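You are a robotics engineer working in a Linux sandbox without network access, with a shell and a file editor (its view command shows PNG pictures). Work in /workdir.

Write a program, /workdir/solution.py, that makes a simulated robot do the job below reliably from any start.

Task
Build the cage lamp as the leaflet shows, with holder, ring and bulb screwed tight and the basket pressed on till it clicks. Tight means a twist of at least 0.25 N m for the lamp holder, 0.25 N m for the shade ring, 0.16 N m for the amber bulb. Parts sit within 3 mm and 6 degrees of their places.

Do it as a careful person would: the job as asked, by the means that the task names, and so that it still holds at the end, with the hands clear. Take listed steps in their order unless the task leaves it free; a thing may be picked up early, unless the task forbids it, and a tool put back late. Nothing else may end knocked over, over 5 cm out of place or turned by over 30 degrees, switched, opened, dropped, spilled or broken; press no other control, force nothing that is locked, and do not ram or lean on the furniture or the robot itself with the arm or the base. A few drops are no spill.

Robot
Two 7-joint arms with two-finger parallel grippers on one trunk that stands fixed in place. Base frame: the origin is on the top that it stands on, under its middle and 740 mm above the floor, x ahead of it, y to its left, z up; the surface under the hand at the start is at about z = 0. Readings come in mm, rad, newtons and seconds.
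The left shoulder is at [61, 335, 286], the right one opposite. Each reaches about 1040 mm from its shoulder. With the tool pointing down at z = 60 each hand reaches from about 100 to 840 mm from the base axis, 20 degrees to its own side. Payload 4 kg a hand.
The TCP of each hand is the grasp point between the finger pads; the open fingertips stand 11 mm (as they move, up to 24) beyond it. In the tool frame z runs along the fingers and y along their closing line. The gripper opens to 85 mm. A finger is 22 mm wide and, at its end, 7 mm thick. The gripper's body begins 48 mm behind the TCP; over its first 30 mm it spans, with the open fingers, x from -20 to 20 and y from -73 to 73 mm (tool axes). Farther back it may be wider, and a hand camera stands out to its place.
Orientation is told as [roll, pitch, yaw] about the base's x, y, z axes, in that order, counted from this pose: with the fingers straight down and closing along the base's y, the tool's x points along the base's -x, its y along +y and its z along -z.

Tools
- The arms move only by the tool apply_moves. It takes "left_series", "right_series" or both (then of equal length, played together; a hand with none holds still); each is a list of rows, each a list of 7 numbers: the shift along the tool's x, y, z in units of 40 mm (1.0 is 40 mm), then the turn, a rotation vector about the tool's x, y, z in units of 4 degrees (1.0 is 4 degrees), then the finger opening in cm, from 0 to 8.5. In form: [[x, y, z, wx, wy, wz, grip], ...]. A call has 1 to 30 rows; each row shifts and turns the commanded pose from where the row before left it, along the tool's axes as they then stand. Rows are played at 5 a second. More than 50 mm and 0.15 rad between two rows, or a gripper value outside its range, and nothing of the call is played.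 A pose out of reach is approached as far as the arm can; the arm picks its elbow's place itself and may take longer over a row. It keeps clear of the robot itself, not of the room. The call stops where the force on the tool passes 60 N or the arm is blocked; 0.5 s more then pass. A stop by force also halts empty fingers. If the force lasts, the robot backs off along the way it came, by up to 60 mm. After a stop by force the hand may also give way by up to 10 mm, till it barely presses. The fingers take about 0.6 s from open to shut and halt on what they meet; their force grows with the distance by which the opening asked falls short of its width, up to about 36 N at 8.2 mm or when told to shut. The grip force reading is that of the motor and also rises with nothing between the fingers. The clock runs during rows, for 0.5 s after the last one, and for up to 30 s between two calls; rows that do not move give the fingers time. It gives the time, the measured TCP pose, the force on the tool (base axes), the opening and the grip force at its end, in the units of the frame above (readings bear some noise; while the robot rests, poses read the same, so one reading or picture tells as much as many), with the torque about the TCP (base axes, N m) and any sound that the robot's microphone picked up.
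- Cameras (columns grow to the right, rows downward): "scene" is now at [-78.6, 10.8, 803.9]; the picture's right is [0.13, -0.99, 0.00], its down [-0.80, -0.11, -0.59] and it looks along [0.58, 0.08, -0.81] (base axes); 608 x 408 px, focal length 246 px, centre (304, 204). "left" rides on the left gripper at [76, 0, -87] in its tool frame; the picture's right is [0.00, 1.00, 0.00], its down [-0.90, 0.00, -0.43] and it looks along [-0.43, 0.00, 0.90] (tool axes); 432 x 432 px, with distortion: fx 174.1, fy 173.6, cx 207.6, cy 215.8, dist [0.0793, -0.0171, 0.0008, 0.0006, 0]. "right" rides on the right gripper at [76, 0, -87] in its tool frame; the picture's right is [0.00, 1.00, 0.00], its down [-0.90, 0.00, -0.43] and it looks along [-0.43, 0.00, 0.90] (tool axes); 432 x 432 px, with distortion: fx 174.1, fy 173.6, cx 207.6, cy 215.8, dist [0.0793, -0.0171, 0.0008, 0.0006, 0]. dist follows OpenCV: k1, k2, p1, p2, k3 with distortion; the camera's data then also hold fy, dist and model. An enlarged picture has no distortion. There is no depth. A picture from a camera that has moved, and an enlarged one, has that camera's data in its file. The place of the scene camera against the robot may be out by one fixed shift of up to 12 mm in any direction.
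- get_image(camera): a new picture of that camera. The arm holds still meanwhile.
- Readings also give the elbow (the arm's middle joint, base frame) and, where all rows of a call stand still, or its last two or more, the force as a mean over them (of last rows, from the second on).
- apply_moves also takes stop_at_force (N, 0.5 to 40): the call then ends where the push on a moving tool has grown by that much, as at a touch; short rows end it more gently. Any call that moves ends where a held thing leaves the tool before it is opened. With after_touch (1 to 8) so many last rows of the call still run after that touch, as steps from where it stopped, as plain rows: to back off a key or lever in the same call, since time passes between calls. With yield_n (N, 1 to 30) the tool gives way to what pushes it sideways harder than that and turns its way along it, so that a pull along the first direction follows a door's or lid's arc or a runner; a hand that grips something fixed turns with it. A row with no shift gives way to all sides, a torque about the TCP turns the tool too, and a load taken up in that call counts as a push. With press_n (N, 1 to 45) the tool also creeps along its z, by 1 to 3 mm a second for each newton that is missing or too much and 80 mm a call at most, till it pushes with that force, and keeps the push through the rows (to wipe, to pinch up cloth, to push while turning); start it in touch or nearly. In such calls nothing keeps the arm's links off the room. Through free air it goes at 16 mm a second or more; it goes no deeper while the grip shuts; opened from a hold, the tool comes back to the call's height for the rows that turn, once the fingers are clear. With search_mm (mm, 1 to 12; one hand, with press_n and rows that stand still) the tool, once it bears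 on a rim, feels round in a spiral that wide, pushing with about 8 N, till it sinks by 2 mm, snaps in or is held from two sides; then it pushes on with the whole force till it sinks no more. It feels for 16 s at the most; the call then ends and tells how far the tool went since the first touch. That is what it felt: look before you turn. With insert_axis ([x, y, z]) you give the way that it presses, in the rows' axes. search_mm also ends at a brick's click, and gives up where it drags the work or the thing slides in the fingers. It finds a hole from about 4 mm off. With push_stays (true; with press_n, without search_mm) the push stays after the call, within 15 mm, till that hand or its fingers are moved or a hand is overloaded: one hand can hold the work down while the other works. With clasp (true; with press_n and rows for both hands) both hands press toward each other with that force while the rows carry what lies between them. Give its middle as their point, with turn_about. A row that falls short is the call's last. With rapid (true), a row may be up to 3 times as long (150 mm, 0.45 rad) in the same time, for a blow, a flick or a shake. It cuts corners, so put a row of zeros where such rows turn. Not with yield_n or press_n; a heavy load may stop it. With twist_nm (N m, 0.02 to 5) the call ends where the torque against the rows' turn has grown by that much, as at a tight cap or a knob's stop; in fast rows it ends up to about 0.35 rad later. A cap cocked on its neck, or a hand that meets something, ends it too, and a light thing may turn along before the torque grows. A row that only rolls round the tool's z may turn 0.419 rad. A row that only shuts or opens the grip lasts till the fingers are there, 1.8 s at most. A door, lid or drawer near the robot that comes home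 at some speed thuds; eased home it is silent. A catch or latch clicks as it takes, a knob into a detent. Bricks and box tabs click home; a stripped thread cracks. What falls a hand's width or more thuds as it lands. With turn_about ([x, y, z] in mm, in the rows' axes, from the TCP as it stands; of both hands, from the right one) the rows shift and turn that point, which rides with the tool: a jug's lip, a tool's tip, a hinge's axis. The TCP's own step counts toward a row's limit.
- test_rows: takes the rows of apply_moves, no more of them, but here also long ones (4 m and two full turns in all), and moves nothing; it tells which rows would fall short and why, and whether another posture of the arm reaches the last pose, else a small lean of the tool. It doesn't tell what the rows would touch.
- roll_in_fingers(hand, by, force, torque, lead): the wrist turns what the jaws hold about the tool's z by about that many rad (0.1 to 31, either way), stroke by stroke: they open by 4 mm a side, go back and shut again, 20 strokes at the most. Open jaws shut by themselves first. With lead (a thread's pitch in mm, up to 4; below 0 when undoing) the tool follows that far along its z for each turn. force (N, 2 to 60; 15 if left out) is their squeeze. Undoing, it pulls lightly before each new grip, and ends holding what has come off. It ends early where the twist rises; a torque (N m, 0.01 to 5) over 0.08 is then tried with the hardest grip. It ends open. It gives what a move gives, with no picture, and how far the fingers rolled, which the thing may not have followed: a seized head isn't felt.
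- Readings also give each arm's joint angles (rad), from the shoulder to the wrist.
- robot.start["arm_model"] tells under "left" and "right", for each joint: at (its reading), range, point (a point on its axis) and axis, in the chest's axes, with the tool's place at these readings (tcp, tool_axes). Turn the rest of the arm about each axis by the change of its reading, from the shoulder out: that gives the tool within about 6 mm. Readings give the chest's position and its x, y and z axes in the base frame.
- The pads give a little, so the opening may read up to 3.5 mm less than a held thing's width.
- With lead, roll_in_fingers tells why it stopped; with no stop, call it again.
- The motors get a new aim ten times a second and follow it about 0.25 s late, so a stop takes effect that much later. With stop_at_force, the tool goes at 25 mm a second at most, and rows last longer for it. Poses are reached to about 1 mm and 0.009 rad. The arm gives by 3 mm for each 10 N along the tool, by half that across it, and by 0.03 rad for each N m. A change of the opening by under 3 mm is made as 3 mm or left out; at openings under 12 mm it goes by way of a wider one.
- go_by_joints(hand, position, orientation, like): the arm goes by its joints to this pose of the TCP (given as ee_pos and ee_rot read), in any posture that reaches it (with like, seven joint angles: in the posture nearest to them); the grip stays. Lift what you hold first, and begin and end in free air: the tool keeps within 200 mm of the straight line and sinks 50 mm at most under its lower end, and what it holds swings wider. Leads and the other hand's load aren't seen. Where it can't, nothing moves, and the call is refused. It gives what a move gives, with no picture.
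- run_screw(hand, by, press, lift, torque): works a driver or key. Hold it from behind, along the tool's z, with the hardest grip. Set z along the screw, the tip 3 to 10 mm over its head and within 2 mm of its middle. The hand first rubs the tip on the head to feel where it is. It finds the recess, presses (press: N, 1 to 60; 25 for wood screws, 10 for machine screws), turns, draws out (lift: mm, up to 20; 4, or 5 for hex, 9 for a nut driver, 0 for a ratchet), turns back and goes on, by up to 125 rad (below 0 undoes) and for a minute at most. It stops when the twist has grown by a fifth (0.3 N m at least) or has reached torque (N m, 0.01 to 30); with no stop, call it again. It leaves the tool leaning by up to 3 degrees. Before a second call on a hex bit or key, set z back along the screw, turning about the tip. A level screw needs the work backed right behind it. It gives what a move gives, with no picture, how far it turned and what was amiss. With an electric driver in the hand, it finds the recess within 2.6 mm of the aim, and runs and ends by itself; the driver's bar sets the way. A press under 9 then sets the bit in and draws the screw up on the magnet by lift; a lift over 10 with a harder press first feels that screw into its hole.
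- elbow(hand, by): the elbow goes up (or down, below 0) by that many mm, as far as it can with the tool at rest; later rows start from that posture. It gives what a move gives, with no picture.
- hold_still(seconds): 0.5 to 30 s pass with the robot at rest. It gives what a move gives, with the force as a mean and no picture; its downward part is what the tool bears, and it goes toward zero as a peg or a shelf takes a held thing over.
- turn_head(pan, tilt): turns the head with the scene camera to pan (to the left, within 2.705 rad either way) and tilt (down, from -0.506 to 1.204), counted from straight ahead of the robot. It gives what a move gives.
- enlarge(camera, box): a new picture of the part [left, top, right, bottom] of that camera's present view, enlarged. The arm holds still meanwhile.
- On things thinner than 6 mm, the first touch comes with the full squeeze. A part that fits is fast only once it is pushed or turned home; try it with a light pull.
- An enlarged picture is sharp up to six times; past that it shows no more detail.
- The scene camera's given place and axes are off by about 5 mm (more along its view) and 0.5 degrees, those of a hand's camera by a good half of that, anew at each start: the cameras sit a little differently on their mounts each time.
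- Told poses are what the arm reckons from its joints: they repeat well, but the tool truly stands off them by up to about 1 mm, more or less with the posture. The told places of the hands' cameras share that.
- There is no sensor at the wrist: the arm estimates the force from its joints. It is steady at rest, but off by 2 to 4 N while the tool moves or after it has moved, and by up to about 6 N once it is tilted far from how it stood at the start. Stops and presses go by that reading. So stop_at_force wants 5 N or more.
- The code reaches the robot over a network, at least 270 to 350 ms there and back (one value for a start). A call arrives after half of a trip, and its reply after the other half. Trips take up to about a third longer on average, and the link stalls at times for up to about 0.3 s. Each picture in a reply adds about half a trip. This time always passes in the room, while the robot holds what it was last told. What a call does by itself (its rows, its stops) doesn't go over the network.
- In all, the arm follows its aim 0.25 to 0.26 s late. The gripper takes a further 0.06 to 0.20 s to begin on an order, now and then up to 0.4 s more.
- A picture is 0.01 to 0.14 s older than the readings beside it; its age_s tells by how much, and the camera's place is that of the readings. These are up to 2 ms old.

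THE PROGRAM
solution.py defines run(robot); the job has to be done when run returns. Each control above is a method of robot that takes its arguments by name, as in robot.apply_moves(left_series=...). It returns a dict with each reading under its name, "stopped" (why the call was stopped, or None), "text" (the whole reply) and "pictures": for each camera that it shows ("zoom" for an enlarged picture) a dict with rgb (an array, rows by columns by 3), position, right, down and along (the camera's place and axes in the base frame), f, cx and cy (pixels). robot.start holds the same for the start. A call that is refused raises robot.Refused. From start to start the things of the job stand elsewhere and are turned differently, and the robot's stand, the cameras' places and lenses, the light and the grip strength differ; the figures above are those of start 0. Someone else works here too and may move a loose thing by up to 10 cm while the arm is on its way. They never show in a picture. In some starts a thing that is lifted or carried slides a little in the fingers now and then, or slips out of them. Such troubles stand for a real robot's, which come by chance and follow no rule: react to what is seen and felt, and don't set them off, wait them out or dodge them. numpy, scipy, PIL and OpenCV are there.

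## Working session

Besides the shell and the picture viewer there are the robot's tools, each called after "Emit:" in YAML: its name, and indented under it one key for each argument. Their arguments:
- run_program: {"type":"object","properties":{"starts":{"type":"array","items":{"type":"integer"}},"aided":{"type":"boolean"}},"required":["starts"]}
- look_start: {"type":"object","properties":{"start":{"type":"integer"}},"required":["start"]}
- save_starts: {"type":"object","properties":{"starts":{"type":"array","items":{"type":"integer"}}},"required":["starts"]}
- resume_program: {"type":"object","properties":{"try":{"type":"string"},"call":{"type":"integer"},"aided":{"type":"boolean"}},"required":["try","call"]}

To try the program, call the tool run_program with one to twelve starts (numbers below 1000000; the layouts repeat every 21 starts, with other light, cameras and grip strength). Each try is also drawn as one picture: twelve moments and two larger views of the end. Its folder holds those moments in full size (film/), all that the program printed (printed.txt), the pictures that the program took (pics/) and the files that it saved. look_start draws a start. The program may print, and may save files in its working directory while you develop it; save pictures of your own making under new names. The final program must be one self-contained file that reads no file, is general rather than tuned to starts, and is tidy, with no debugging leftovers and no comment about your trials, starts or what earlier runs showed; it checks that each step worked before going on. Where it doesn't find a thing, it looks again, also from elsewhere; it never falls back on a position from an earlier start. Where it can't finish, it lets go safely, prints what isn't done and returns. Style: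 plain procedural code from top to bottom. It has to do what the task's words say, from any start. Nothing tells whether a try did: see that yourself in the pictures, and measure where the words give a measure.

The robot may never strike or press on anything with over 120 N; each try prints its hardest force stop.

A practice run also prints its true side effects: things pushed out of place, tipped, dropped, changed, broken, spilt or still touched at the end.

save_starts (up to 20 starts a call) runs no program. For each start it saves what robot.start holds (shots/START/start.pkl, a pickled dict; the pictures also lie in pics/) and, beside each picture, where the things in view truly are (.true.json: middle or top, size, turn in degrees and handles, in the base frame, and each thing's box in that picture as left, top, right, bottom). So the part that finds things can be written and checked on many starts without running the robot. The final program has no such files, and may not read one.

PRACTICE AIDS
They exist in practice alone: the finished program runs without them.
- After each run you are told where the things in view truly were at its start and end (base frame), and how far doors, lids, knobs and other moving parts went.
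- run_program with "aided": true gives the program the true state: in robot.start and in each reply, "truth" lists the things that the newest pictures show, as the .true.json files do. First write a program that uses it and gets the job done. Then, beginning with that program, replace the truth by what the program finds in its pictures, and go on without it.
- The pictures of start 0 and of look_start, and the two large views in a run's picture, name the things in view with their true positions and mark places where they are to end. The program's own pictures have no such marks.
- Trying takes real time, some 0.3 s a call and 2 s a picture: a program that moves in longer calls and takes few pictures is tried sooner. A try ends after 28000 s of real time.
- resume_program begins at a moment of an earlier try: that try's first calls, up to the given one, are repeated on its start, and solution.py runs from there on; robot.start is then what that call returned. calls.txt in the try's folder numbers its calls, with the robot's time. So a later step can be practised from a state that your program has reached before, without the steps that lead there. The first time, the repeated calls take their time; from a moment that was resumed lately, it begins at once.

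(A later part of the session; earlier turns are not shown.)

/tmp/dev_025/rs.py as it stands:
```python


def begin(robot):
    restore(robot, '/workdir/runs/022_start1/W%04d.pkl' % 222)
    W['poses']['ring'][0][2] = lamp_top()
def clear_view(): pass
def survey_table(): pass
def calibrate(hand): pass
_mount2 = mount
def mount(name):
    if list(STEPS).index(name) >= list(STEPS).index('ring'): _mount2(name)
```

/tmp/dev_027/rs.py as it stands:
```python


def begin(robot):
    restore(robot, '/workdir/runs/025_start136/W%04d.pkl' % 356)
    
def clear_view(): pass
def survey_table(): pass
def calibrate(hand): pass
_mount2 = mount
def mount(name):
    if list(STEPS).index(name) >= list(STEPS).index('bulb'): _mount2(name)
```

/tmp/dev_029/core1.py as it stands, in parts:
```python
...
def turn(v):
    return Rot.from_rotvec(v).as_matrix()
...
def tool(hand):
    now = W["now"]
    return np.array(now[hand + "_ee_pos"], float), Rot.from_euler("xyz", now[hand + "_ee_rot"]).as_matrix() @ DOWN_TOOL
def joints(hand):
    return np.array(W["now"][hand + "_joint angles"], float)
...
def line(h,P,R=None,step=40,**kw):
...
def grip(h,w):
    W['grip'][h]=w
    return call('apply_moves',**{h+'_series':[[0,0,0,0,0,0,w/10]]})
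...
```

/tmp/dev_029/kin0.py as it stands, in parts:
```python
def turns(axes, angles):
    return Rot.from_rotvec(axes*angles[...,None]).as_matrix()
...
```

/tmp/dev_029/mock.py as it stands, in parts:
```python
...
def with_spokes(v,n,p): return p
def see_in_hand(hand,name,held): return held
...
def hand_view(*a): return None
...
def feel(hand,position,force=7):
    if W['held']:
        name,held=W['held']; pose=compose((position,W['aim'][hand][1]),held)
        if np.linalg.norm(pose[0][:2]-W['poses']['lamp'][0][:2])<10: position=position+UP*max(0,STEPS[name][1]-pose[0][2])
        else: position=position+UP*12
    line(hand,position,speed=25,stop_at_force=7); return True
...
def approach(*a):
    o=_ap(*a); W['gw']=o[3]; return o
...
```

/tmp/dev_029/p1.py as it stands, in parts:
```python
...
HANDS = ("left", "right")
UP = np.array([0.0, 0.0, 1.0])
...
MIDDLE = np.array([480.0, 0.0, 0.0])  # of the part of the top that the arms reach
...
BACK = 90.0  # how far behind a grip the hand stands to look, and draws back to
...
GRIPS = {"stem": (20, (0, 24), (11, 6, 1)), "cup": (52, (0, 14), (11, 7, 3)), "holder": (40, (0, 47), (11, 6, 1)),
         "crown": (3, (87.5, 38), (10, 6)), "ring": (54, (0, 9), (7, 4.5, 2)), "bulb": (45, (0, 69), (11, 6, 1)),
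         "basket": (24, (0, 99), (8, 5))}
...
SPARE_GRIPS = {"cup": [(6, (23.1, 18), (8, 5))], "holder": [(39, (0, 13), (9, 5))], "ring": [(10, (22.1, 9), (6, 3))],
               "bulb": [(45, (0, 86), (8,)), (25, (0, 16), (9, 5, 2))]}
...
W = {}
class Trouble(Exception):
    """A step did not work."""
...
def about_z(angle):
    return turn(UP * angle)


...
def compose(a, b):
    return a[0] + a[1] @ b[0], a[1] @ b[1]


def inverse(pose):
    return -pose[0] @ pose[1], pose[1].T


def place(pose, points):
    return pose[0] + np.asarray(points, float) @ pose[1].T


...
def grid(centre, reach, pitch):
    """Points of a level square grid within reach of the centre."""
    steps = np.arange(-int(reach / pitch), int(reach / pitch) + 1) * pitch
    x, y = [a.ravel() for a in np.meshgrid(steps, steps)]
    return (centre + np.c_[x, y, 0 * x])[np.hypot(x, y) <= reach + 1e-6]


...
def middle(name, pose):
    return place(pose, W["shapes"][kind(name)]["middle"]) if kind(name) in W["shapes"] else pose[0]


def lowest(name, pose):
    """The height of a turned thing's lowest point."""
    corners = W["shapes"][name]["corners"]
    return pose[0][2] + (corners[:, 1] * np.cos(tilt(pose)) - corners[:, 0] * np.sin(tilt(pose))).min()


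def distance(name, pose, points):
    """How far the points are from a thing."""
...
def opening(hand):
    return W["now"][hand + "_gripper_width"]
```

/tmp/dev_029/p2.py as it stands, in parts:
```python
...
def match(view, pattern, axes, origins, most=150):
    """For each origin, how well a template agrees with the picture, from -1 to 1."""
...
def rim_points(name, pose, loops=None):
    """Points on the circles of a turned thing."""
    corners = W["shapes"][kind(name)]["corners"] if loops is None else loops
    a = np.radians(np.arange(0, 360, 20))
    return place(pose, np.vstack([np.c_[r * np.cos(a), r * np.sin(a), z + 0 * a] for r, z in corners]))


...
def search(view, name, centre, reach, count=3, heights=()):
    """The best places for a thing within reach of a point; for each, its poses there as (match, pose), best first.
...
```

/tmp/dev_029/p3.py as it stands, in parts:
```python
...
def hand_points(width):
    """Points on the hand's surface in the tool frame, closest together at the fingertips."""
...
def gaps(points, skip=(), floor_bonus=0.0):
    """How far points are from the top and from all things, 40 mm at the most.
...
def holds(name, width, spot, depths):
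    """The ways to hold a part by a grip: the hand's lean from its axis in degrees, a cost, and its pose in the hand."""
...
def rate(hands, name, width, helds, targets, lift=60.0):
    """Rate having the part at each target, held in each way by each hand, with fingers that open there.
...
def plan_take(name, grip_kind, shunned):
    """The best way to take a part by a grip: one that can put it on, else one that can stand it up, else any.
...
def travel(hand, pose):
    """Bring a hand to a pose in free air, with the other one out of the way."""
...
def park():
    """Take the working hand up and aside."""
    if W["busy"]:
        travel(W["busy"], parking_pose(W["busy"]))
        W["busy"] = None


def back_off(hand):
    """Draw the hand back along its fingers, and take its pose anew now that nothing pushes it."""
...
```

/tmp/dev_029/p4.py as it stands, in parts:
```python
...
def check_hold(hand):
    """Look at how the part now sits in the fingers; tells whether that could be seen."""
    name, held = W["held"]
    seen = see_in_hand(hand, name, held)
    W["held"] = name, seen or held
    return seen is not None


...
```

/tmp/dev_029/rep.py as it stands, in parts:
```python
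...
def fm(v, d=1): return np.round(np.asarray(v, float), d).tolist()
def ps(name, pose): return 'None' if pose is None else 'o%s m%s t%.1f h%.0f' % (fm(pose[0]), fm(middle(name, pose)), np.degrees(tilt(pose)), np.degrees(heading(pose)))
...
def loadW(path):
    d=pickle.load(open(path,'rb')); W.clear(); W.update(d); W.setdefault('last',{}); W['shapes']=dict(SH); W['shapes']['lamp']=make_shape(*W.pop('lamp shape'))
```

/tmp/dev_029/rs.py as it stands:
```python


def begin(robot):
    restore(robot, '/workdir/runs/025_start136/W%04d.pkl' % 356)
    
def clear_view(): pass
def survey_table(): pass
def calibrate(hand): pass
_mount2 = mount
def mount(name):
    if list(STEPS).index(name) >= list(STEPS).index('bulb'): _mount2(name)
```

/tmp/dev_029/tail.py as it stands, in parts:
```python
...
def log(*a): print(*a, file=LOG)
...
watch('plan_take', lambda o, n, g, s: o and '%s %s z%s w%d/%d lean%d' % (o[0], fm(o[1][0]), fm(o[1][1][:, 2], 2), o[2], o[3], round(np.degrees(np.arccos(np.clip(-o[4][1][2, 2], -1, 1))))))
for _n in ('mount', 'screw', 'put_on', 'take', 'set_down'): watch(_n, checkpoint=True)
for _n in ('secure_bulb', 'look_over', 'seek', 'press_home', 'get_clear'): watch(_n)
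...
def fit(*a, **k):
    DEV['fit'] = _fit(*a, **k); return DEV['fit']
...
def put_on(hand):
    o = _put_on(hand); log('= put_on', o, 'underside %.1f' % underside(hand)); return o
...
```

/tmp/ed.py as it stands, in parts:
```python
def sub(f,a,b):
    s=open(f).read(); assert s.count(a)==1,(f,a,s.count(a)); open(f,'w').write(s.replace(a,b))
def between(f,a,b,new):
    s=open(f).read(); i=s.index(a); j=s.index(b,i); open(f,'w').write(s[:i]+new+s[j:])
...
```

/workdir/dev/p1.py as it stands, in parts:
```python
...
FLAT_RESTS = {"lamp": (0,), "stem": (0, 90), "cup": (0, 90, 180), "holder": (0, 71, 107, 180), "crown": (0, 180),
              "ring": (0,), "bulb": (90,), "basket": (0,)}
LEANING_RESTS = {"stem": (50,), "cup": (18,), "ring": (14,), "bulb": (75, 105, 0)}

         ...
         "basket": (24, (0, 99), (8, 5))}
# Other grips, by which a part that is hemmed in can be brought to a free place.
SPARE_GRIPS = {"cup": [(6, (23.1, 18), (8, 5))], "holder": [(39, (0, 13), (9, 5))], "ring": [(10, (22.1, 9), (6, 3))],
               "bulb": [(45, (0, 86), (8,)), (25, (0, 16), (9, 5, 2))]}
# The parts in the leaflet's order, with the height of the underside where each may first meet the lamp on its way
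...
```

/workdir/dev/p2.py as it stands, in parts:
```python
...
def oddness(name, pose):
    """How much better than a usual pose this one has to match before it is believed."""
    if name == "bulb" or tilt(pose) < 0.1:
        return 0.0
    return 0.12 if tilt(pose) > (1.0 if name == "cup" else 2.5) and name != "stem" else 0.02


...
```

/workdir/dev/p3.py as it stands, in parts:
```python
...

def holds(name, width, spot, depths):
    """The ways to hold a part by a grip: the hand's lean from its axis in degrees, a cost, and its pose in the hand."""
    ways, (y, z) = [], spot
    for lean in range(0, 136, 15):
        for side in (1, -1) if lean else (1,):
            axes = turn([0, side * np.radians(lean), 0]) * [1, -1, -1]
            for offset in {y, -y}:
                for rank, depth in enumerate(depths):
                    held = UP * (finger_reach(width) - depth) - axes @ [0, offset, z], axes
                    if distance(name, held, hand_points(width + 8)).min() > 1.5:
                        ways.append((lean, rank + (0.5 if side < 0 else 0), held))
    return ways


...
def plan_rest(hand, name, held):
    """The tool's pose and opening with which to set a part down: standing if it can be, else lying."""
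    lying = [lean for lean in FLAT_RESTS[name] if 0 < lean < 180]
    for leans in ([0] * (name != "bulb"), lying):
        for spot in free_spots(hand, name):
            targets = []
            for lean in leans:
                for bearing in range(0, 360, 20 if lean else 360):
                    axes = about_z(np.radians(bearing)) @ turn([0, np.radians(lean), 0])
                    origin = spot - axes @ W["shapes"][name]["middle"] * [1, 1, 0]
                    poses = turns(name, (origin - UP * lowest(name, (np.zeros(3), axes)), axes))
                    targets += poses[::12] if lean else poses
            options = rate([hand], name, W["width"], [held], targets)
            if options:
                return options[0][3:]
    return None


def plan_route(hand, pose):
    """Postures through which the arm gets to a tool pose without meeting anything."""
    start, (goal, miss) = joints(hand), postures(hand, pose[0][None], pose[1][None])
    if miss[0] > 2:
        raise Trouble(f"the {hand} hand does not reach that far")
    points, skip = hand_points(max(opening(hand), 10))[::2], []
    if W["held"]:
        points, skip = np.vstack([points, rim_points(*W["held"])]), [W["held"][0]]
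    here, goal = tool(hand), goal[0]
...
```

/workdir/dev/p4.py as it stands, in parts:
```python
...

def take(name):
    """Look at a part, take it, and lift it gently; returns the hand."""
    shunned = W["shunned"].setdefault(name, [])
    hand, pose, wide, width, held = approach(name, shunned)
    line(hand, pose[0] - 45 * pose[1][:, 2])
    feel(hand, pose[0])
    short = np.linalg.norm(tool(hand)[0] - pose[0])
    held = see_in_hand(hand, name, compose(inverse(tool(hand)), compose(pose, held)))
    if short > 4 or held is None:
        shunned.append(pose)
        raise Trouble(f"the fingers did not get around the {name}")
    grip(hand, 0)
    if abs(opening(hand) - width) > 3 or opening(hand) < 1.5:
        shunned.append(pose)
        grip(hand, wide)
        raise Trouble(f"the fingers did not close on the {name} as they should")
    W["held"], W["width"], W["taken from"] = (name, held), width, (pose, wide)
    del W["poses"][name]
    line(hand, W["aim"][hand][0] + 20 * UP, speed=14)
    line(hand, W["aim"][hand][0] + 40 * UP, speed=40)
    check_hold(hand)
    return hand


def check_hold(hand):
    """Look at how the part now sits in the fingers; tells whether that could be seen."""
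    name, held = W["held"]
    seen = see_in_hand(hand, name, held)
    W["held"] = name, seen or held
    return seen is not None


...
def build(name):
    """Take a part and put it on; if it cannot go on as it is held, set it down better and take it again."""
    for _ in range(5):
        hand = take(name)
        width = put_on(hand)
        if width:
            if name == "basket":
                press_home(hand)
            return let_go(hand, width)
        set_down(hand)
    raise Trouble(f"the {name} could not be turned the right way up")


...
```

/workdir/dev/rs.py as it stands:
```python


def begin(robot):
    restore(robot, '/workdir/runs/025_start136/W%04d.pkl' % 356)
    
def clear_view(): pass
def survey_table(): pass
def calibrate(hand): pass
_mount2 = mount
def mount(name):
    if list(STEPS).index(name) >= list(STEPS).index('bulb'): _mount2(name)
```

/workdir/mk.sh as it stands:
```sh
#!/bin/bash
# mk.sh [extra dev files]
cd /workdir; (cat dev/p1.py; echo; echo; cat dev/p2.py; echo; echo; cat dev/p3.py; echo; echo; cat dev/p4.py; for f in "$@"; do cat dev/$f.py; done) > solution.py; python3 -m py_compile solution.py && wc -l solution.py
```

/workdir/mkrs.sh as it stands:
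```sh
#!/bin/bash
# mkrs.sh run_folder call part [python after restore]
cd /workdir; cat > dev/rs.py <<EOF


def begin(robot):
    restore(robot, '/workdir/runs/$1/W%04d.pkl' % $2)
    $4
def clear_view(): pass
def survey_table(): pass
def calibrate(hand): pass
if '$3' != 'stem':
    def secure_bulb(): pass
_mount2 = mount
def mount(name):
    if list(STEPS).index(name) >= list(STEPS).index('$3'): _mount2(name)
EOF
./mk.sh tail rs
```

```bash
cd /workdir; ls runs/029_start174 | head -30; ls runs/029_start174/film; grep -n "" runs/029_start174/log.txt | sed -n '/> mount basket/,$p' | cut -c1-260 | head -70; cat dev/rep.py dev/off.py
```

```text
R001_survey_table.pkl
R002_locate_lamp.pkl
R003_locate_lamp.pkl
R004_locate_lamp.pkl
R005_locate_lamp.pkl
R006_locate_lamp.pkl
R007_locate_lamp.pkl
R008_locate_lamp.pkl
R009_locate_lamp.pkl
R010_locate_lamp.pkl
R011_locate_lamp.pkl
R012_locate_lamp.pkl
R013_locate_lamp.pkl
R014_locate.pkl
R015_locate.pkl
R016_locate.pkl
R017_see_in_hand.pkl
R018_see_in_hand.pkl
R019_locate.pkl
R020_see_in_hand.pkl
R021_see_in_hand.pkl
R022_see_in_hand.pkl
R023_locate_lamp.pkl
R024_see_on_lamp.pkl
R025_locate.pkl
R026_locate.pkl
R027_see_in_hand.pkl
R028_see_in_hand.pkl
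R029_see_in_hand.pkl
R030_locate_lamp.pkl
00_0s.png
01_47s.png
02_98s.png
03_149s.png
04_215s.png
05_304s.png
06_425s.png
07_590s.png
08_810s.png
09_947s.png
10_1105s.png
11_1243s.png
550:> mount basket call 457
551:> take basket call 457
552:> plan_take basket call 457
553:= plan_take basket  left [466.7, 356.7, 119.8] z[0.0, 0.0, -1.0] w44/24 lean0
554:  458 t881 apply l 1 [492.8, 24.2, 289.6] [0.3, 0.1, 129.5] F [1.6, 1.7, -0.4] Mz -0.12 w 44.0 0.1  E [270.0, 242.0, 640.0]  
555:  459 t883 go_by l  [466.9, 356.8, 210.7] [0.1, -0.1, 179.8] F [0.9, -0.2, -0.3] Mz 0.07 w 44.0 0.0 [-0.08, 0.34, -0.02, 1.78, 0.0, 1.03, 0.07] E [199.0, 347.0, 683.0]  
556:> measure basket False call 461
557:= measure basket False  1.09 o[459.4, 348.6, 11.0] m[459.1, 348.6, 63.0] t0.3 h-152
558:= locate left basket R063_locate True o[459.4, 348.6, 11.0] m[459.1, 348.6, 63.0] t0.3 h-152 TRUE basket [459.0, 349.0, 61.0] y-31.0 t0
559:> plan_take basket call 461
560:= plan_take basket  left [458.7, 348.6, 126.3] z[0.01, 0.0, -1.0] w44/24 lean0
561:  462 t888 go_by l  [458.7, 348.5, 216.4] [0.2, 0.4, -151.7] F [1.7, 3.7, 0.3] Mz -0.11 w 44.0 0.0 [-0.03, 0.3, 0.02, 1.8, -0.01, 1.02, -0.44] E [186.0, 340.0, 687.0]  
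562:> measure basket False call 464
563:= measure basket False  1.06 o[459.2, 348.8, 10.8] m[458.9, 348.8, 62.8] t0.4 h-151
564:= locate left basket R064_locate True o[459.2, 348.8, 10.8] m[458.9, 348.8, 62.8] t0.4 h-151 TRUE basket [459.0, 349.0, 61.0] y-31.0 t0
565:> plan_take basket call 464
566:= plan_take basket  left [458.5, 348.7, 126.2] z[0.01, 0.0, -1.0] w44/24 lean0
567:  465 t892 apply l 1 [458.7, 348.4, 216.2] [0.2, 0.4, -150.7] F [1.7, 3.5, 0.8] Mz -0.01 w 44.0 0.0  E [187.0, 339.0, 687.0]  
568:  466 t893 apply l 3 [458.5, 348.6, 171.2] [0.2, 0.3, -150.8] F [1.2, 1.1, -1.0] Mz 0.12 w 44.0 0.1  E [212.0, 340.0, 678.0]  
569:  467 t896 apply l 9 [458.5, 348.7, 126.3] [0.2, 0.3, -150.8] F [2.0, 1.2, 1.7] Mz 0.26 w 44.0 0.1  E [242.0, 341.0, 665.0]  
570:= see_in_hand left basket R065_see_in_hand was [0.1, -0.1, 115.5] now [0.1, -0.1, 115.3] d0.0 world o[459.2, 348.9, 11.0] m[458.9, 348.8, 63.0] t0.3 h29 TRUE basket [459.0, 349.0, 61.0] y-31.0 t0
571:  469 t899 apply l 1 [458.6, 348.8, 126.3] [0.2, 0.4, -150.7] F [2.4, 0.8, 1.7] Mz 0.23 w 23.3 28.7  E [242.0, 341.0, 665.0]  
572:  470 t901 apply l 8 [458.4, 348.7, 146.2] [0.2, 0.4, -150.8] F [2.3, 1.3, -3.3] Mz -0.03 w 22.9 29.4  E [228.0, 341.0, 672.0]  
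573:  471 t903 apply l 5 [458.3, 348.8, 186.7] [0.2, 0.4, -150.8] F [1.2, 1.1, -2.8] Mz -0.16 w 22.9 28.6  E [202.0, 339.0, 682.0]  
574:= see_in_hand left basket R066_see_in_hand was [0.1, -0.1, 115.3] now [-0.1, 0.3, 122.0] d0.2 world o[459.3, 348.6, 64.7] m[459.0, 348.6, 116.7] t0.4 h29 TRUE basket [459.0, 349.0, 115.0] y-32.0 t0
575:> put_on left call 472
576:  473 t907 go_by l  [458.5, 348.9, 364.9] [0.2, 0.4, -150.8] F [3.0, 1.9, -3.6] Mz -0.12 w 22.9 28.7 [-0.02, 0.2, 0.04, 1.45, -0.01, 1.49, -0.45] E [143.0, 337.0, 698.0]  
577:  474 t909 go_by l  [508.7, 143.9, 371.1] [-1.1, 0.0, 174.6] F [1.3, -2.7, -0.3] Mz 0.04 w 0.0 23.5 [0.31, 0.43, -0.16, 1.11, 0.08, 1.61, -0.36] E [228.0, 282.0, 669.0] stopped (left hand): the held thing left the tool; the commanded pose  {'stopped (left 
578:!! put_on the basket slipped out of the fingers
579:> get_clear call 474
580:> take basket call 474
581:> plan_take basket call 474
582:= plan_take basket  left [508.8, 145.9, 115.3] z[0.0, 0.0, -1.0] w44/24 lean0
583:  475 t911 apply l 1 [510.8, 151.8, 371.4] [-1.3, 0.2, 175.5] F [1.5, 1.8, -0.8] Mz 0.2 w 44.4 0.1  E [228.0, 284.0, 669.0]  
584:  476 t915 go_by l  [508.7, 146.2, 205.3] [-0.1, -0.2, -119.9] F [3.3, 2.3, 0.8] Mz 0.13 w 44.4 0.1 [0.31, 0.51, -0.12, 1.52, 0.06, 1.12, -1.49] E [257.0, 273.0, 653.0]  
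585:> measure basket False call 478
586:= measure basket False  0.04 o[508.1, 150.2, -0.0] m[508.1, 150.2, 52.0] t0.0 h26
587:> measure basket True call 479
588:= measure basket True  0.44 o[447.3, 64.8, 88.5] m[468.5, 25.6, 115.2] t59.0 h-1
589:> measure basket True call 480
590:= measure basket True  0.34 o[465.1, 34.3, 114.9] m[427.6, 57.4, 87.3] t122.1 h-80
591:= locate left basket R067_locate False o[508.8, 145.9, 0.0] m[508.8, 145.9, 52.0] t0.0 h0 TRUE basket [555.0, 347.0, 61.0] y60.0 t162
592:> look_over basket call 480
593:  481 t959 apply l 1 [508.8, 146.1, 205.4] [-0.1, -0.2, -120.0] F [3.2, 2.4, 0.9] Mz 0.14 w 70.3 0.0  E [257.0, 273.0, 653.0]  
594:  482 t960 go_by l  [498.1, 134.7, 207.5] [-0.1, -0.1, -135.1] F [2.3, 1.4, -1.5] Mz 0.01 w 70.3 0.0 [0.3, 0.5, -0.18, 1.53, 0.09, 1.12, -1.28] E [254.0, 276.0, 655.0]  
595:> measure basket False call 484
596:= measure basket False  0.07 o[512.5, 148.2, 9.0] m[512.5, 148.2, 61.0] t0.0 h25
597:> measure basket True call 485
598:= measure basket True  0.33 o[500.5, 49.1, 65.3] m[477.3, 10.4, 91.1] t60.2 h-57
599:> measure basket True call 486
600:= measure basket True  0.34 o[460.7, 57.3, 136.1] m[437.3, 95.5, 109.7] t120.4 h-88
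601:= locate left basket R068_locate False o[508.8, 145.9, 0.0] m[508.8, 145.9, 52.0] t0.0 h0 TRUE basket [555.0, 347.0, 61.0] y60.0 t162
602:  487 t1008 go_by l  [511.1, 143.7, 256.6] [-0.1, 0.0, -45.0] F [2.1, 0.8, -0.8] Mz -0.07 w 70.3 0.0 [0.34, 0.47, -0.08, 1.41, 0.04, 1.26, -2.78] E [240.0, 272.0, 662.0]  
603:> measure basket False call 489
604:= measure basket False  0.08 o[509.6, 142.8, 0.0] m[509.6, 142.8, 52.0] t0.0 h19
605:> measure basket True call 490
606:= measure basket True  0.44 o[493.6, 16.4, 144.9] m[494.0, 14.8, 93.0] t178.2 h102
607:> measure basket True call 491
608:= measure basket True  0.20 o[545.8, 183.3, 227.8] m[576.9, 163.7, 191.1] t134.9 h146
609:= locate left basket R069_locate False o[508.8, 145.9, 0.0] m[508.8, 145.9, 52.0] t0.0 h0 TRUE basket [555.0, 347.0, 61.0] y60.0 t162
610:  492 t1060 go_by l  [514.9, 139.6, 304.4] [-0.3, 0.0, 135.3] F [2.2, 1.0, 0.4] Mz 0.0 w 70.3 0.1 [0.3, 0.46, -0.16, 1.28, 0.08, 1.41, 0.32] E [238.0, 281.0, 664.0]  
611:> measure basket False call 494
612:= measure basket False  0.05 o[508.9, 144.4, -0.0] m[508.9, 144.4, 52.0] t0.0 h46
613:> measure basket True call 495
614:= measure basket True  0.27 o[490.7, 24.9, 140.1] m[480.0, 15.4, 90.1] t164.1 h33
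615:> measure basket True call 496
616:= measure basket True  0.39 o[467.8, 22.9, 91.4] m[422.7, 19.1, 66.0] t119.3 h-47
617:= locate left basket R070_locate False o[508.8, 145.9, 0.0] m[508.8, 145.9, 52.0] t0.0 h0 TRUE basket [555.0, 347.0, 61.0] y60.0 t162
618:> seek basket call 496
619:  497 t1105 go_by l  [299.6, 520.4, 390.1] [0.2, -0.1, -180.0] F [1.2, 1.0, 1.0] Mz 0.08 w 70.3 0.1 [-0.41, -0.02, 0.26, 1.62, 0.0, 1.55, 0.67] E [50.0, 332.0, 707.0]  
# offline replay of recorded perception calls
exec(open('/workdir/dev/off.py').read()); exec(open('/workdir/dev/p3.py').read()); exec(open('/workdir/dev/p4.py').read())
def fm(v, d=1): return np.round(np.asarray(v, float), d).tolist()
def ps(name, pose): return 'None' if pose is None else 'o%s m%s t%.1f h%.0f' % (fm(pose[0]), fm(middle(name, pose)), np.degrees(tilt(pose)), np.degrees(heading(pose)))
Q=[]; VIEWS=[]; _LS={}
def call(control,**a):
    c,args,r=Q.pop(0) if len(Q)>1 else Q[0]
    r=dict(r)
    if 'pictures' in r: r['pictures']={k:dict(p,rgb=cv2.imdecode(p['rgb'],1)) for k,p in r['pictures'].items()}
    if 'left_ee_pos' in r: W['now']=r
    return r
_prep=prepare
def prepare(v,*a):
    v=_prep(v,*a); VIEWS.append(v); return v
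def load(path):
    R=pickle.load(open(path,'rb')); W.clear(); W.update(R['W']); W.setdefault('last',{}); W['shapes']=dict(SH); o,w=W.pop('lamp shape')
    n0=len(PROFILES['lamp']); key=len(o)
    if key not in _LS:
        for n in STEPS:
            if len(W['shapes']['lamp']['outlines'])>=len(o): break
            keep=dict(W['poses']); add_to_lamp(n); W['poses']=keep
        _LS[key]=W['shapes']['lamp']
    W['shapes']['lamp']=_LS[key]
    Q[:]=R['calls']; VIEWS.clear(); return R
def T(R,n): return R['truth'].get(NAMES[n])
def C(R,n): return np.array(T(R,n)['centre'],float)
def recs(run,pat='*'): return sorted(glob.glob(f'/workdir/runs/{run}/R[0-9]*_{pat}.pkl'))
def loadW(path):
    d=pickle.load(open(path,'rb')); W.clear(); W.update(d); W.setdefault('last',{}); W['shapes']=dict(SH); W['shapes']['lamp']=make_shape(*W.pop('lamp shape'))
import pickle,glob,sys,time,json
exec(open('/workdir/dev/p1.py').read()); exec(open('/workdir/dev/p2.py').read())
def fresh():
    W.clear(); W.update(mount={c:(np.zeros(3),np.eye(3)) for c in HANDS+('scene',)},table={},last={},poses={},shapes=SH)
SH={n:make_shape(o,[SPOKES[n]] if n in SPOKES else []) for n,o in PROFILES.items()}
NAMES={'lamp':'lamp base','stem':'brass stem','cup':'holder cup','holder':'lamp holder','crown':'cage crown','ring':'shade ring','bulb':'amber bulb','basket':'cage basket','leaflet':'cage lamp leaflet','stem board':'lamp stem board','bulb board':'lamp bulb board'}
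def tile(ims,cols,out='/tmp/m.png'):
    ims=list(ims); h=max(i.shape[0] for i in ims); w=max(i.shape[1] for i in ims)
    M=np.zeros(((len(ims)+cols-1)//cols*h,cols*w,3),np.uint8)
    for k,i in enumerate(ims): M[k//cols*h:k//cols*h+i.shape[0],k%cols*w:k%cols*w+i.shape[1]]=i
    cv2.imwrite(out,M)
def overlay(view,name,pose,im=None,col=(0,255,0)):
    if im is None: im=np.ascontiguousarray(view['rgb'][:,:,::-1]); im[view['clear']==0]=np.minimum(im[view['clear']==0],215)+np.uint8([40,0,0])
    if pose is None: return im
    if kind(name) in W['shapes']: P,_,S=outline(W['shapes'][kind(name)],local(pose,view['eye'][0]),max(1.0,6*np.linalg.norm(pose[0]-view['eye'][0])/view['f']))
    else: P=template(name,None)[0]; S=np.zeros((len(P),2))
    for u,sd in zip(project(view,place(pose,P)),S):
        if np.abs(u).max()<3000: cv2.circle(im,tuple(np.round(u*16).astype(int)),8,col if sd[0]!=sd[1] else (0,0,255),-1,cv2.LINE_AA,4)
    return im
def maps(view):
    L=view['looks']; cols=np.array([[255,0,0],[255,255,255],[0,0,255],[0,255,255],[0,90,0]],float)
    return np.clip(np.einsum('kij,kc->ijc',L,cols),0,255).astype(np.uint8)
```

```bash
cd /workdir; python3 -c "
import cv2,numpy as np
a=cv2.imread('runs/029_start174/film/11_1243s.png'); print(a.shape)
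cv2.imwrite('/tmp/m.png',a)
"; ls runs/029_start174/pics | tail -20; grep -hE "slipped|~ heard" runs/02[5-9]_*/log.txt | cut -c1-160 | sort | uniq -c | sort -rn | head -30
```

```text
(400, 640, 3)
619_zoom.json
619_zoom.png
621_zoom.json
621_zoom.png
623_zoom.json
623_zoom.png
625_zoom.json
625_zoom.png
627_zoom.json
627_zoom.png
629_zoom.json
629_zoom.png
631_zoom.json
631_zoom.png
633_zoom.json
633_zoom.png
635_zoom.json
635_zoom.png
637_zoom.json
637_zoom.png
     31 ~ heard snap
      4 !! take the cup slipped out of the fingers
      3 ~ heard thud
      2 !! take the ring slipped out of the fingers
      2 !! put_on the holder slipped out of the fingers
      2 !! put_on the cup slipped out of the fingers
      2 !! put_on the basket slipped out of the fingers
      1 ~ heard thud, thud, thud
      1 !! take the crown slipped out of the fingers
      1 !! take the bulb slipped out of the fingers
      1 !! put_on the stem slipped out of the fingers
      1 !! put_on the crown slipped out of the fingers
```

View /tmp/m.png

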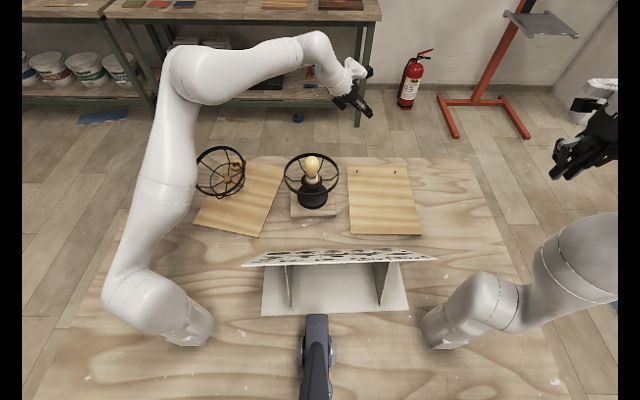

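```bash
cd /workdir; cat > /tmp/sl.py <<'EOF'
import glob,re,sys
for f in sorted(glob.glob('/workdir/runs/%s/log.txt'%(sys.argv[1] if len(sys.argv)>1 else '*'))):
    L=open(f).read().split('\n')
    for i,l in enumerate(L):
        m=re.match(r'!! (take|put_on|set_down) the (\w+) slipped',l)
        if m:
            mv=[x for x in L[:i] if re.match(r'  \d+ t',x)]
            # last grip
            k=len(mv)-1
            while k>0 and float(re.search(r' w ([\d.]+) ([\d.-]+)',mv[k-1]).group(2))>10: k-=1
            g=lambda x:(re.search(r' t(\d+)',x).group(1),x.split()[2],re.search(r'\[([^\]]*)\]',x).group(1))
            nxt=[x for x in L[i:] if x.startswith('= locate ') and m.group(2) in x][:1]
            print(f.split('/')[3],m.group(2),'grip',g(mv[k]),'n',len(mv)-1-k,'prev',g(mv[-2])[2],'stop',g(mv[-1]),'|',nxt and nxt[0].split('TRUE')[-1])
EOF
python3 /tmp/sl.py
```

```text
017_start0 bulb grip ('607', 'apply', '600.4, 318.2, 42.0') n 18 prev 425.8, -177.6, 301.2 stop ('670', 'go_by', '436.8, -186.7, 163.3') | []
017_start1 bulb grip ('858', 'apply', '615.0, 329.9, 43.8') n 18 prev 426.4, -188.7, 364.2 stop ('928', 'go_by', '434.4, -206.0, 159.9') | []
017_start12 bulb grip ('874', 'apply', '365.9, -142.8, 41.1') n 18 prev 363.7, -143.2, 306.2 stop ('942', 'go_by', '382.1, -133.5, 179.0') | []
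017_start4 bulb grip ('894', 'apply', '634.5, 423.6, 39.0') n 18 prev 594.0, 285.1, 305.5 stop ('959', 'go_by', '621.0, 276.7, 171.6') | []
022_start1 ring grip ('447', 'apply', '568.8, 208.9, 31.1') n 4 prev 568.8, 209.0, 201.1 stop ('456', 'go_by', '541.7, 24.3, 201.6') |  ring [543.0, 27.0, 137.0] y-128.0 t39
025_start131 stem grip ('136', 'apply', '370.0, -115.8, 46.5') n 3 prev 369.8, -115.5, 106.5 stop ('144', 'go_by', '369.8, -115.4, 166.7') |  stem [377.0, -97.0, 19.0] y155.0 t90
025_start131 ring grip ('575', 'apply', '724.6, 24.7, 31.5') n 1 prev 724.6, 24.7, 31.5 stop ('577', 'apply', '724.4, 24.3, 51.0') |  ring [725.0, 30.0, 14.0] y-115.0 t16
025_start131 bulb grip ('770', 'apply', '773.3, 186.2, 52.6') n 1 prev 773.3, 186.2, 52.6 stop ('773', 'apply', '773.9, 186.4, 75.2') |  bulb [770.0, 162.0, 32.0] y-159.0 t90
025_start136 crown grip ('422', 'apply', '356.6, -115.5, 66.3') n 2 prev 357.3, -115.4, 86.7 stop ('426', 'apply', '356.6, -115.2, 127.2') |  crown [288.0, -137.0, 30.0] y39.0 t0
025_start136 ring grip ('488', 'apply', '707.5, 63.1, 31.8') n 1 prev 707.5, 63.1, 31.8 stop ('490', 'apply', '707.5, 63.0, 50.6') |  ring [708.0, 63.0, 16.0] y-102.0 t0
025_start142 cup grip ('184', 'apply', '731.2, -122.1, 33.0') n 2 prev 731.5, -122.1, 53.1 stop ('188', 'apply', '731.8, -122.3, 92.8') |  cup [732.0, -122.0, 21.0] y-151.0 t0
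025_start142 cup grip ('203', 'apply', '732.6, -121.8, 32.6') n 2 prev 732.2, -121.7, 53.1 stop ('208', 'apply', '732.3, -121.8, 92.8') |  cup [739.0, -133.0, 21.0] y-152.0 t0
027_start149 basket grip ('908', 'apply', '421.4, 386.7, 125.3') n 3 prev 421.4, 386.4, 185.3 stop ('916', 'go_by', '430.1, 386.7, 228.7') |  basket [428.0, 388.0, 60.0] y167.0 t5
027_start150 holder grip ('239', 'apply', '616.9, -321.2, 68.0') n 3 prev 616.8, -321.1, 128.4 stop ('246', 'go_by', '616.5, -320.9, 189.8') |  holder [615.0, -321.0, 38.0] y110.0 t0
027_start157 holder grip ('225', 'apply', '341.7, -343.4, 68.0') n 3 prev 341.4, -342.7, 128.4 stop ('233', 'go_by', '343.4, -343.1, 164.6') |  holder [344.0, -341.0, 38.0] y-177.0 t0
027_start162 cup grip ('191', 'apply', '425.8, -198.2, 32.1') n 3 prev 426.4, -198.0, 92.0 stop ('198', 'go_by', '428.6, -196.5, 176.1') |  cup [424.0, -199.0, 18.0] y-132.0 t17
027_start165 cup grip ('192', 'apply', '614.0, -365.1, 32.8') n 2 prev 614.7, -364.9, 53.5 stop ('197', 'apply', '613.5, -364.9, 92.9') |  cup [602.0, -362.0, 21.0] y90.0 t0
027_start166 cup grip ('187', 'apply', '648.5, -332.1, 32.8') n 2 prev 647.9, -332.6, 52.9 stop ('191', 'apply', '648.3, -332.6, 89.5') |  cup [675.0, -339.0, 17.0] y93.0 t13
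029_start173 crown grip ('429', 'apply', '323.3, -161.5, 66.9') n 3 prev 322.7, -161.2, 126.8 stop ('437', 'go_by', '325.4, -160.4, 200.3') |  crown [295.0, -177.0, 30.0] y-77.0 t0
029_start174 basket grip ('899', 'apply', '458.6, 348.8, 126.3') n 4 prev 458.5, 348.9, 364.9 stop ('909', 'go_by', '508.7, 143.9, 371.1') |  basket [555.0, 347.0, 61.0] y60.0 t162
029_start181 cup grip ('266', 'apply', '669.6, -131.4, 32.9') n 3 prev 669.5, -132.0, 93.3 stop ('273', 'go_by', '669.2, -131.9, 153.3') |  cup [668.0, -134.0, 21.0] y-28.0 t0
```

```bash
cd /workdir; cp -r dev /tmp/dev_before_handover; cat > /tmp/e1.py <<'EOF'
exec(open('/tmp/ed.py').read())
sub(p1,'''"ring": (0,), "bulb": (90,), "basket": (0,)}''','''"ring": (0,), "bulb": (90,), "basket": (0, 162)}''')
sub(p1,'''"bulb": (75, 105, 0)}''','''"bulb": (75, 105, 0), "basket": (90,)}''')
sub(p1,'''# Other grips, by which a part that is hemmed in can be brought to a free place.
''','''# Other grips, by which a part that is hemmed in can be brought to a free place, or one that is upside down be lifted.
''')
sub(p1,'''"bulb": [(45, (0, 86), (8,)), (25, (0, 16), (9, 5, 2))]}''','''"bulb": [(45, (0, 86), (8,)), (25, (0, 16), (9, 5, 2))],
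               "crown": [(3, (87.5, 34), (5,), (180,))], "basket": [(4, (91.3, 3), (4,), (180,))]}''')
sub(p2,'''(1.0 if name == "cup" else 2.5)''','''(1.0 if name in ("cup", "basket") else 2.5)''')
sub(p3,'''def holds(name, width, spot, depths):''','''def holds(name, width, spot, depths, leans=range(0, 136, 15)):''')
sub(p3,'''    for lean in range(0, 136, 15):
        for side in (1, -1) if lean else (1,):''','''    for lean in leans:
        for side in (1, -1) if lean % 180 else (1,):''')
sub(p3,'''                    if distance(name, held, hand_points(width + 8)).min() > 1.5:''','''                    if lean == 180 or distance(name, held, hand_points(width + 8)).min() > 1.5:''')
sub(p3,'''def plan_route(hand, pose):''','''def plan_hand_over(giver, name, held):
    """The lowest tool pose that has a part hang on its side, with its top toward the other hand and in its reach."""
    taker, helds = HANDS[giver == "left"], [way[2] for way in holds(name, *GRIPS[name], leans=(0,))]
    axes = turn([np.pi / 2 if taker == "right" else -np.pi / 2, 0, 0])
    axes = axes @ about_z(0 if (axes @ inverse(held)[0])[2] > 0 else np.pi)
    for height in (150, 230, 310, 400):
        targets = [(spot, axes) for spot in grid(MIDDLE + height * UP, 240, 80)]
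        targets = [target for target in targets if gaps(rim_points(name, target)).min() > 35]
        for _, _, _, pose, _ in rate([giver], name, W["width"], [held], targets):
            if len(rate([taker], name, GRIPS[name][0], helds, turns(name, compose(pose, held)))) > len(helds):
                return pose
    raise Trouble(f"there is no room to turn the {name} over")


def plan_route(hand, pose):''')
between(p4,'def take(name):','def check_hold(hand):','''def close_on(name, hand, pose, wide, width, held):
    """Move the open fingers in from just behind a grip, and shut them on the part."""
    line(hand, pose[0] - 45 * pose[1][:, 2])
    feel(hand, pose[0])
    short = np.linalg.norm(tool(hand)[0] - pose[0])
    held = see_in_hand(hand, name, compose(inverse(tool(hand)), compose(pose, held)))
    if short > 4 or held is None:
        W["shunned"][name].append(pose)
        raise Trouble(f"the fingers did not get around the {name}")
    grip(hand, 0)
    if abs(opening(hand) - width) > 3 or opening(hand) < 1.5:
        W["shunned"][name].append(pose)
        grip(hand, wide)
        raise Trouble(f"the fingers did not close on the {name} as they should")
    W["held"], W["width"] = (name, held), width
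    del W["poses"][name]


def take(name):
    """Look at a part, take it, and lift it gently; returns the hand."""
    hand, *plan = approach(name, W["shunned"].setdefault(name, []))
    close_on(name, hand, *plan)
    W["taken from"] = plan[:2]
    line(hand, W["aim"][hand][0] + 20 * UP, speed=14)
    line(hand, W["aim"][hand][0] + 40 * UP, speed=40)
    check_hold(hand)
    return hand


def hand_over(giver):
    """Pass a part that is held by its underside to the other hand, which takes it by its top; returns that hand."""
    travel(giver, plan_hand_over(giver, *W["held"]))
    (name, held), taker, parked = W["held"], HANDS[giver == "left"], W["parked"][giver]
    width, helds = GRIPS[name][0], [way[2] for way in holds(name, *GRIPS[name], leans=(0,))]
    W["held"], W["busy"], W["parked"][giver], W["poses"][name] = None, taker, joints(giver), compose(tool(giver), held)
    try:
        for look in (True, True, False):
            options = rate([taker], name, width, helds, turns(name, W["poses"][name]))
            if not options:
                raise Trouble(f"the {taker} hand does not reach the {name} in the other")
            _, _, i, pose, wide = options[0]
            grip(taker, wide)
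            travel(taker, (pose[0] - BACK * pose[1][:, 2], pose[1]))
            if look:
                view = hand_view(taker, middle(name, W["poses"][name]), 130)
                seen = fit(view, name, W["poses"][name], [8, 8, 8, 0.2, 0.2, 0.2], reach=20)[1]
                W["poses"][name] = with_spokes(view, name, seen)
        close_on(name, taker, pose, wide, width, helds[i])
    finally:
        holder, other = (taker, giver) if W["held"] else (giver, taker)
        held = W["held"] or (name, held)
        W["poses"][name] = compose(tool(holder), held[1])
        W["held"], W["busy"], W["parked"][giver] = None, other, parked
        grip(other, max(opening(other) + 16, W["grip"][other]))
        back_off(other)
        park()
        W["held"], W["busy"] = held, holder
        del W["poses"][name]
    check_hold(taker)
    return taker


''')
sub(p4,'''        hand = take(name)
        width = put_on(hand)''','''        hand = take(name)
        if W["held"][1][1][2, 2] > 0.9:
            hand = hand_over(hand)
        width = put_on(hand)''')
EOF
python3 /tmp/e1.py; sed -i "s/for _n in ('mount', 'screw', 'put_on', 'take', 'set_down')/for _n in ('mount', 'screw', 'put_on', 'take', 'set_down', 'hand_over')/" dev/tail.py
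cat > /tmp/t1.py <<'EOF'
exec(open('/workdir/dev/rep.py').read())
loadW('/workdir/runs/029_start174/W0474.pkl')
for name in ('basket','crown'):
  for lean,b in ((162,60),(162,200),(180,0)):
    axes=about_z(np.radians(b))@turn([0,np.radians(lean),0]); o=np.array([555.,347,0])-axes@W['shapes'][name]['middle']*[1,1,0]; o[2]=9-lowest(name,(np.zeros(3),axes))
    W['poses'].pop('basket',None); W['poses'][name]=o,axes
    t=time.time(); p=plan_take(name,GRIPS[name],[]); print(name,lean,b,'main',p and fm(p[1][0]))
    p=plan_take(name,SPARE_GRIPS[name][0],[]); print(p and (p[0],fm(p[1][0]),fm(p[1][1][:,2],2),p[2:4]),time.time()-t)
    if p:
        del W['poses'][name]; W['width']=p[3]; q=plan_hand_over(p[0],name,p[4]); print('  over',fm(q[0]),fm(q[1],1),ps(name,compose(q,p[4])),time.time()-t)
EOF
export OMP_NUM_THREADS=1 OPENBLAS_NUM_THREADS=1; python3 /tmp/t1.py
```

```text
basket 162 60 main None
('left', [465.2, 374.0, 127.7], [0.15, 0.27, -0.95], (np.float64(24.0), 4)) 0.13512730598449707
  over [400.0, -142.4, 241.3] [[-1.0, 0.0, -0.0], [0.0, -0.0, -1.0], [-0.0, -1.0, 0.0]] o[400.0, -160.0, 150.0] m[400.0, -212.0, 150.0] t90.0 h0 0.25939440727233887
basket 162 200 main None
('left', [544.0, 440.1, 127.7], [-0.29, -0.11, -0.95], (np.float64(24.0), 4)) 0.139847993850708
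  over [400.0, -142.4, 241.3] [[-1.0, 0.0, -0.0], [0.0, -0.0, -1.0], [-0.0, -1.0, 0.0]] o[400.0, -160.0, 150.0] m[400.0, -212.0, 150.0] t90.0 h0 0.25510454177856445
basket 180 0 main None
('left', [555.0, 255.7, 130.6], [0.0, 0.0, -1.0], (np.float64(24.0), 4)) 0.12254476547241211
  over [720.0, 17.6, 241.3] [[1.0, 0.0, 0.0], [0.0, 0.0, -1.0], [-0.0, 1.0, 0.0]] o[720.0, 0.0, 150.0] m[720.0, -52.0, 150.0] t90.0 h180 0.23833155632019043
crown 162 60 main None
('left', [629.7, 301.4, 63.5], [0.15, 0.27, -0.95], (np.float64(23.0), 3)) 0.20471906661987305
  over [720.0, -14.4, 237.5] [[1.0, 0.0, 0.0], [0.0, 0.0, -1.0], [-0.0, 1.0, 0.0]] o[720.0, 0.0, 150.0] m[720.0, -21.4, 150.0] t90.0 h180 0.32496070861816406
crown 162 200 main None
('left', [527.1, 430.0, 63.5], [-0.29, -0.11, -0.95], (np.float64(23.0), 3)) 0.20433425903320312
  over [400.0, -174.4, 237.5] [[-1.0, 0.0, -0.0], [0.0, -0.0, -1.0], [-0.0, -1.0, 0.0]] o[400.0, -160.0, 150.0] m[400.0, -181.4, 150.0] t90.0 h0 0.33843541145324707
crown 180 0 main None
('left', [555.0, 434.5, 37.5], [0.0, 0.0, -1.0], (np.float64(23.0), 3)) 0.20227646827697754
  over [400.0, -174.4, 237.5] [[-1.0, 0.0, -0.0], [0.0, -0.0, -1.0], [-0.0, -1.0, 0.0]] o[400.0, -160.0, 150.0] m[400.0, -181.4, 150.0] t90.0 h0 0.3305368423461914
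```

```bash
cd /workdir; ./mkrs.sh 029_start174 474 basket
```

```text
1834 solution.py
```

Emit:
resume_program:
  try: "029_start174"
  call: 474
  aided: true

```text
start 174: the program ran to its end; ended at 1287 s after 87 calls; force stops 0; side effects: none; picture: runs/030_start174/film.png
truly, at the start (base frame, mm): lamp base middle [492.0, 22.0, 45.0], turned 93.0 degrees; brass stem middle [576.0, -82.0, 10.0], turned -1.0 degrees; holder cup middle [660.0, -257.0, 21.0], turned 30.0 degrees; cage crown middle [473.0, -297.0, 30.0], turned 95.0 degrees; lamp holder middle [617.0, -342.0, 38.0], turned -11.0 degrees; shade ring middle [680.0, 164.0, 11.0], turned -41.0 degrees; amber bulb middle [654.0, 271.0, 32.0], turned 160.0 degrees; cage basket middle [459.0, 349.0, 61.0], turned -31.0 degrees; lamp stem board middle [511.0, -228.0, 11.0], turned 90.0 degrees; lamp bulb board middle [515.0, 282.0, 14.0], turned 78.0 degrees; cage lamp leaflet middle [197.0, -47.0, 133.0], turned 93.0 degrees
truly, at the end (base frame, mm): lamp base middle [493.0, 23.0, 45.0], turned 93.0 degrees; brass stem middle [494.0, 23.0, 60.0], turned 106.0 degrees; holder cup middle [493.0, 23.0, 89.0], turned 76.0 degrees; cage crown middle [493.0, 25.0, 133.0], turned 153.0 degrees; lamp holder middle [493.0, 23.0, 111.0], turned -20.0 degrees; shade ring middle [493.0, 23.0, 121.0], turned -54.0 degrees; amber bulb middle [493.0, 23.0, 168.0], turned 28.0 degrees; cage basket middle [493.0, 25.0, 200.0], turned -27.0 degrees
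The lamp is built.
```

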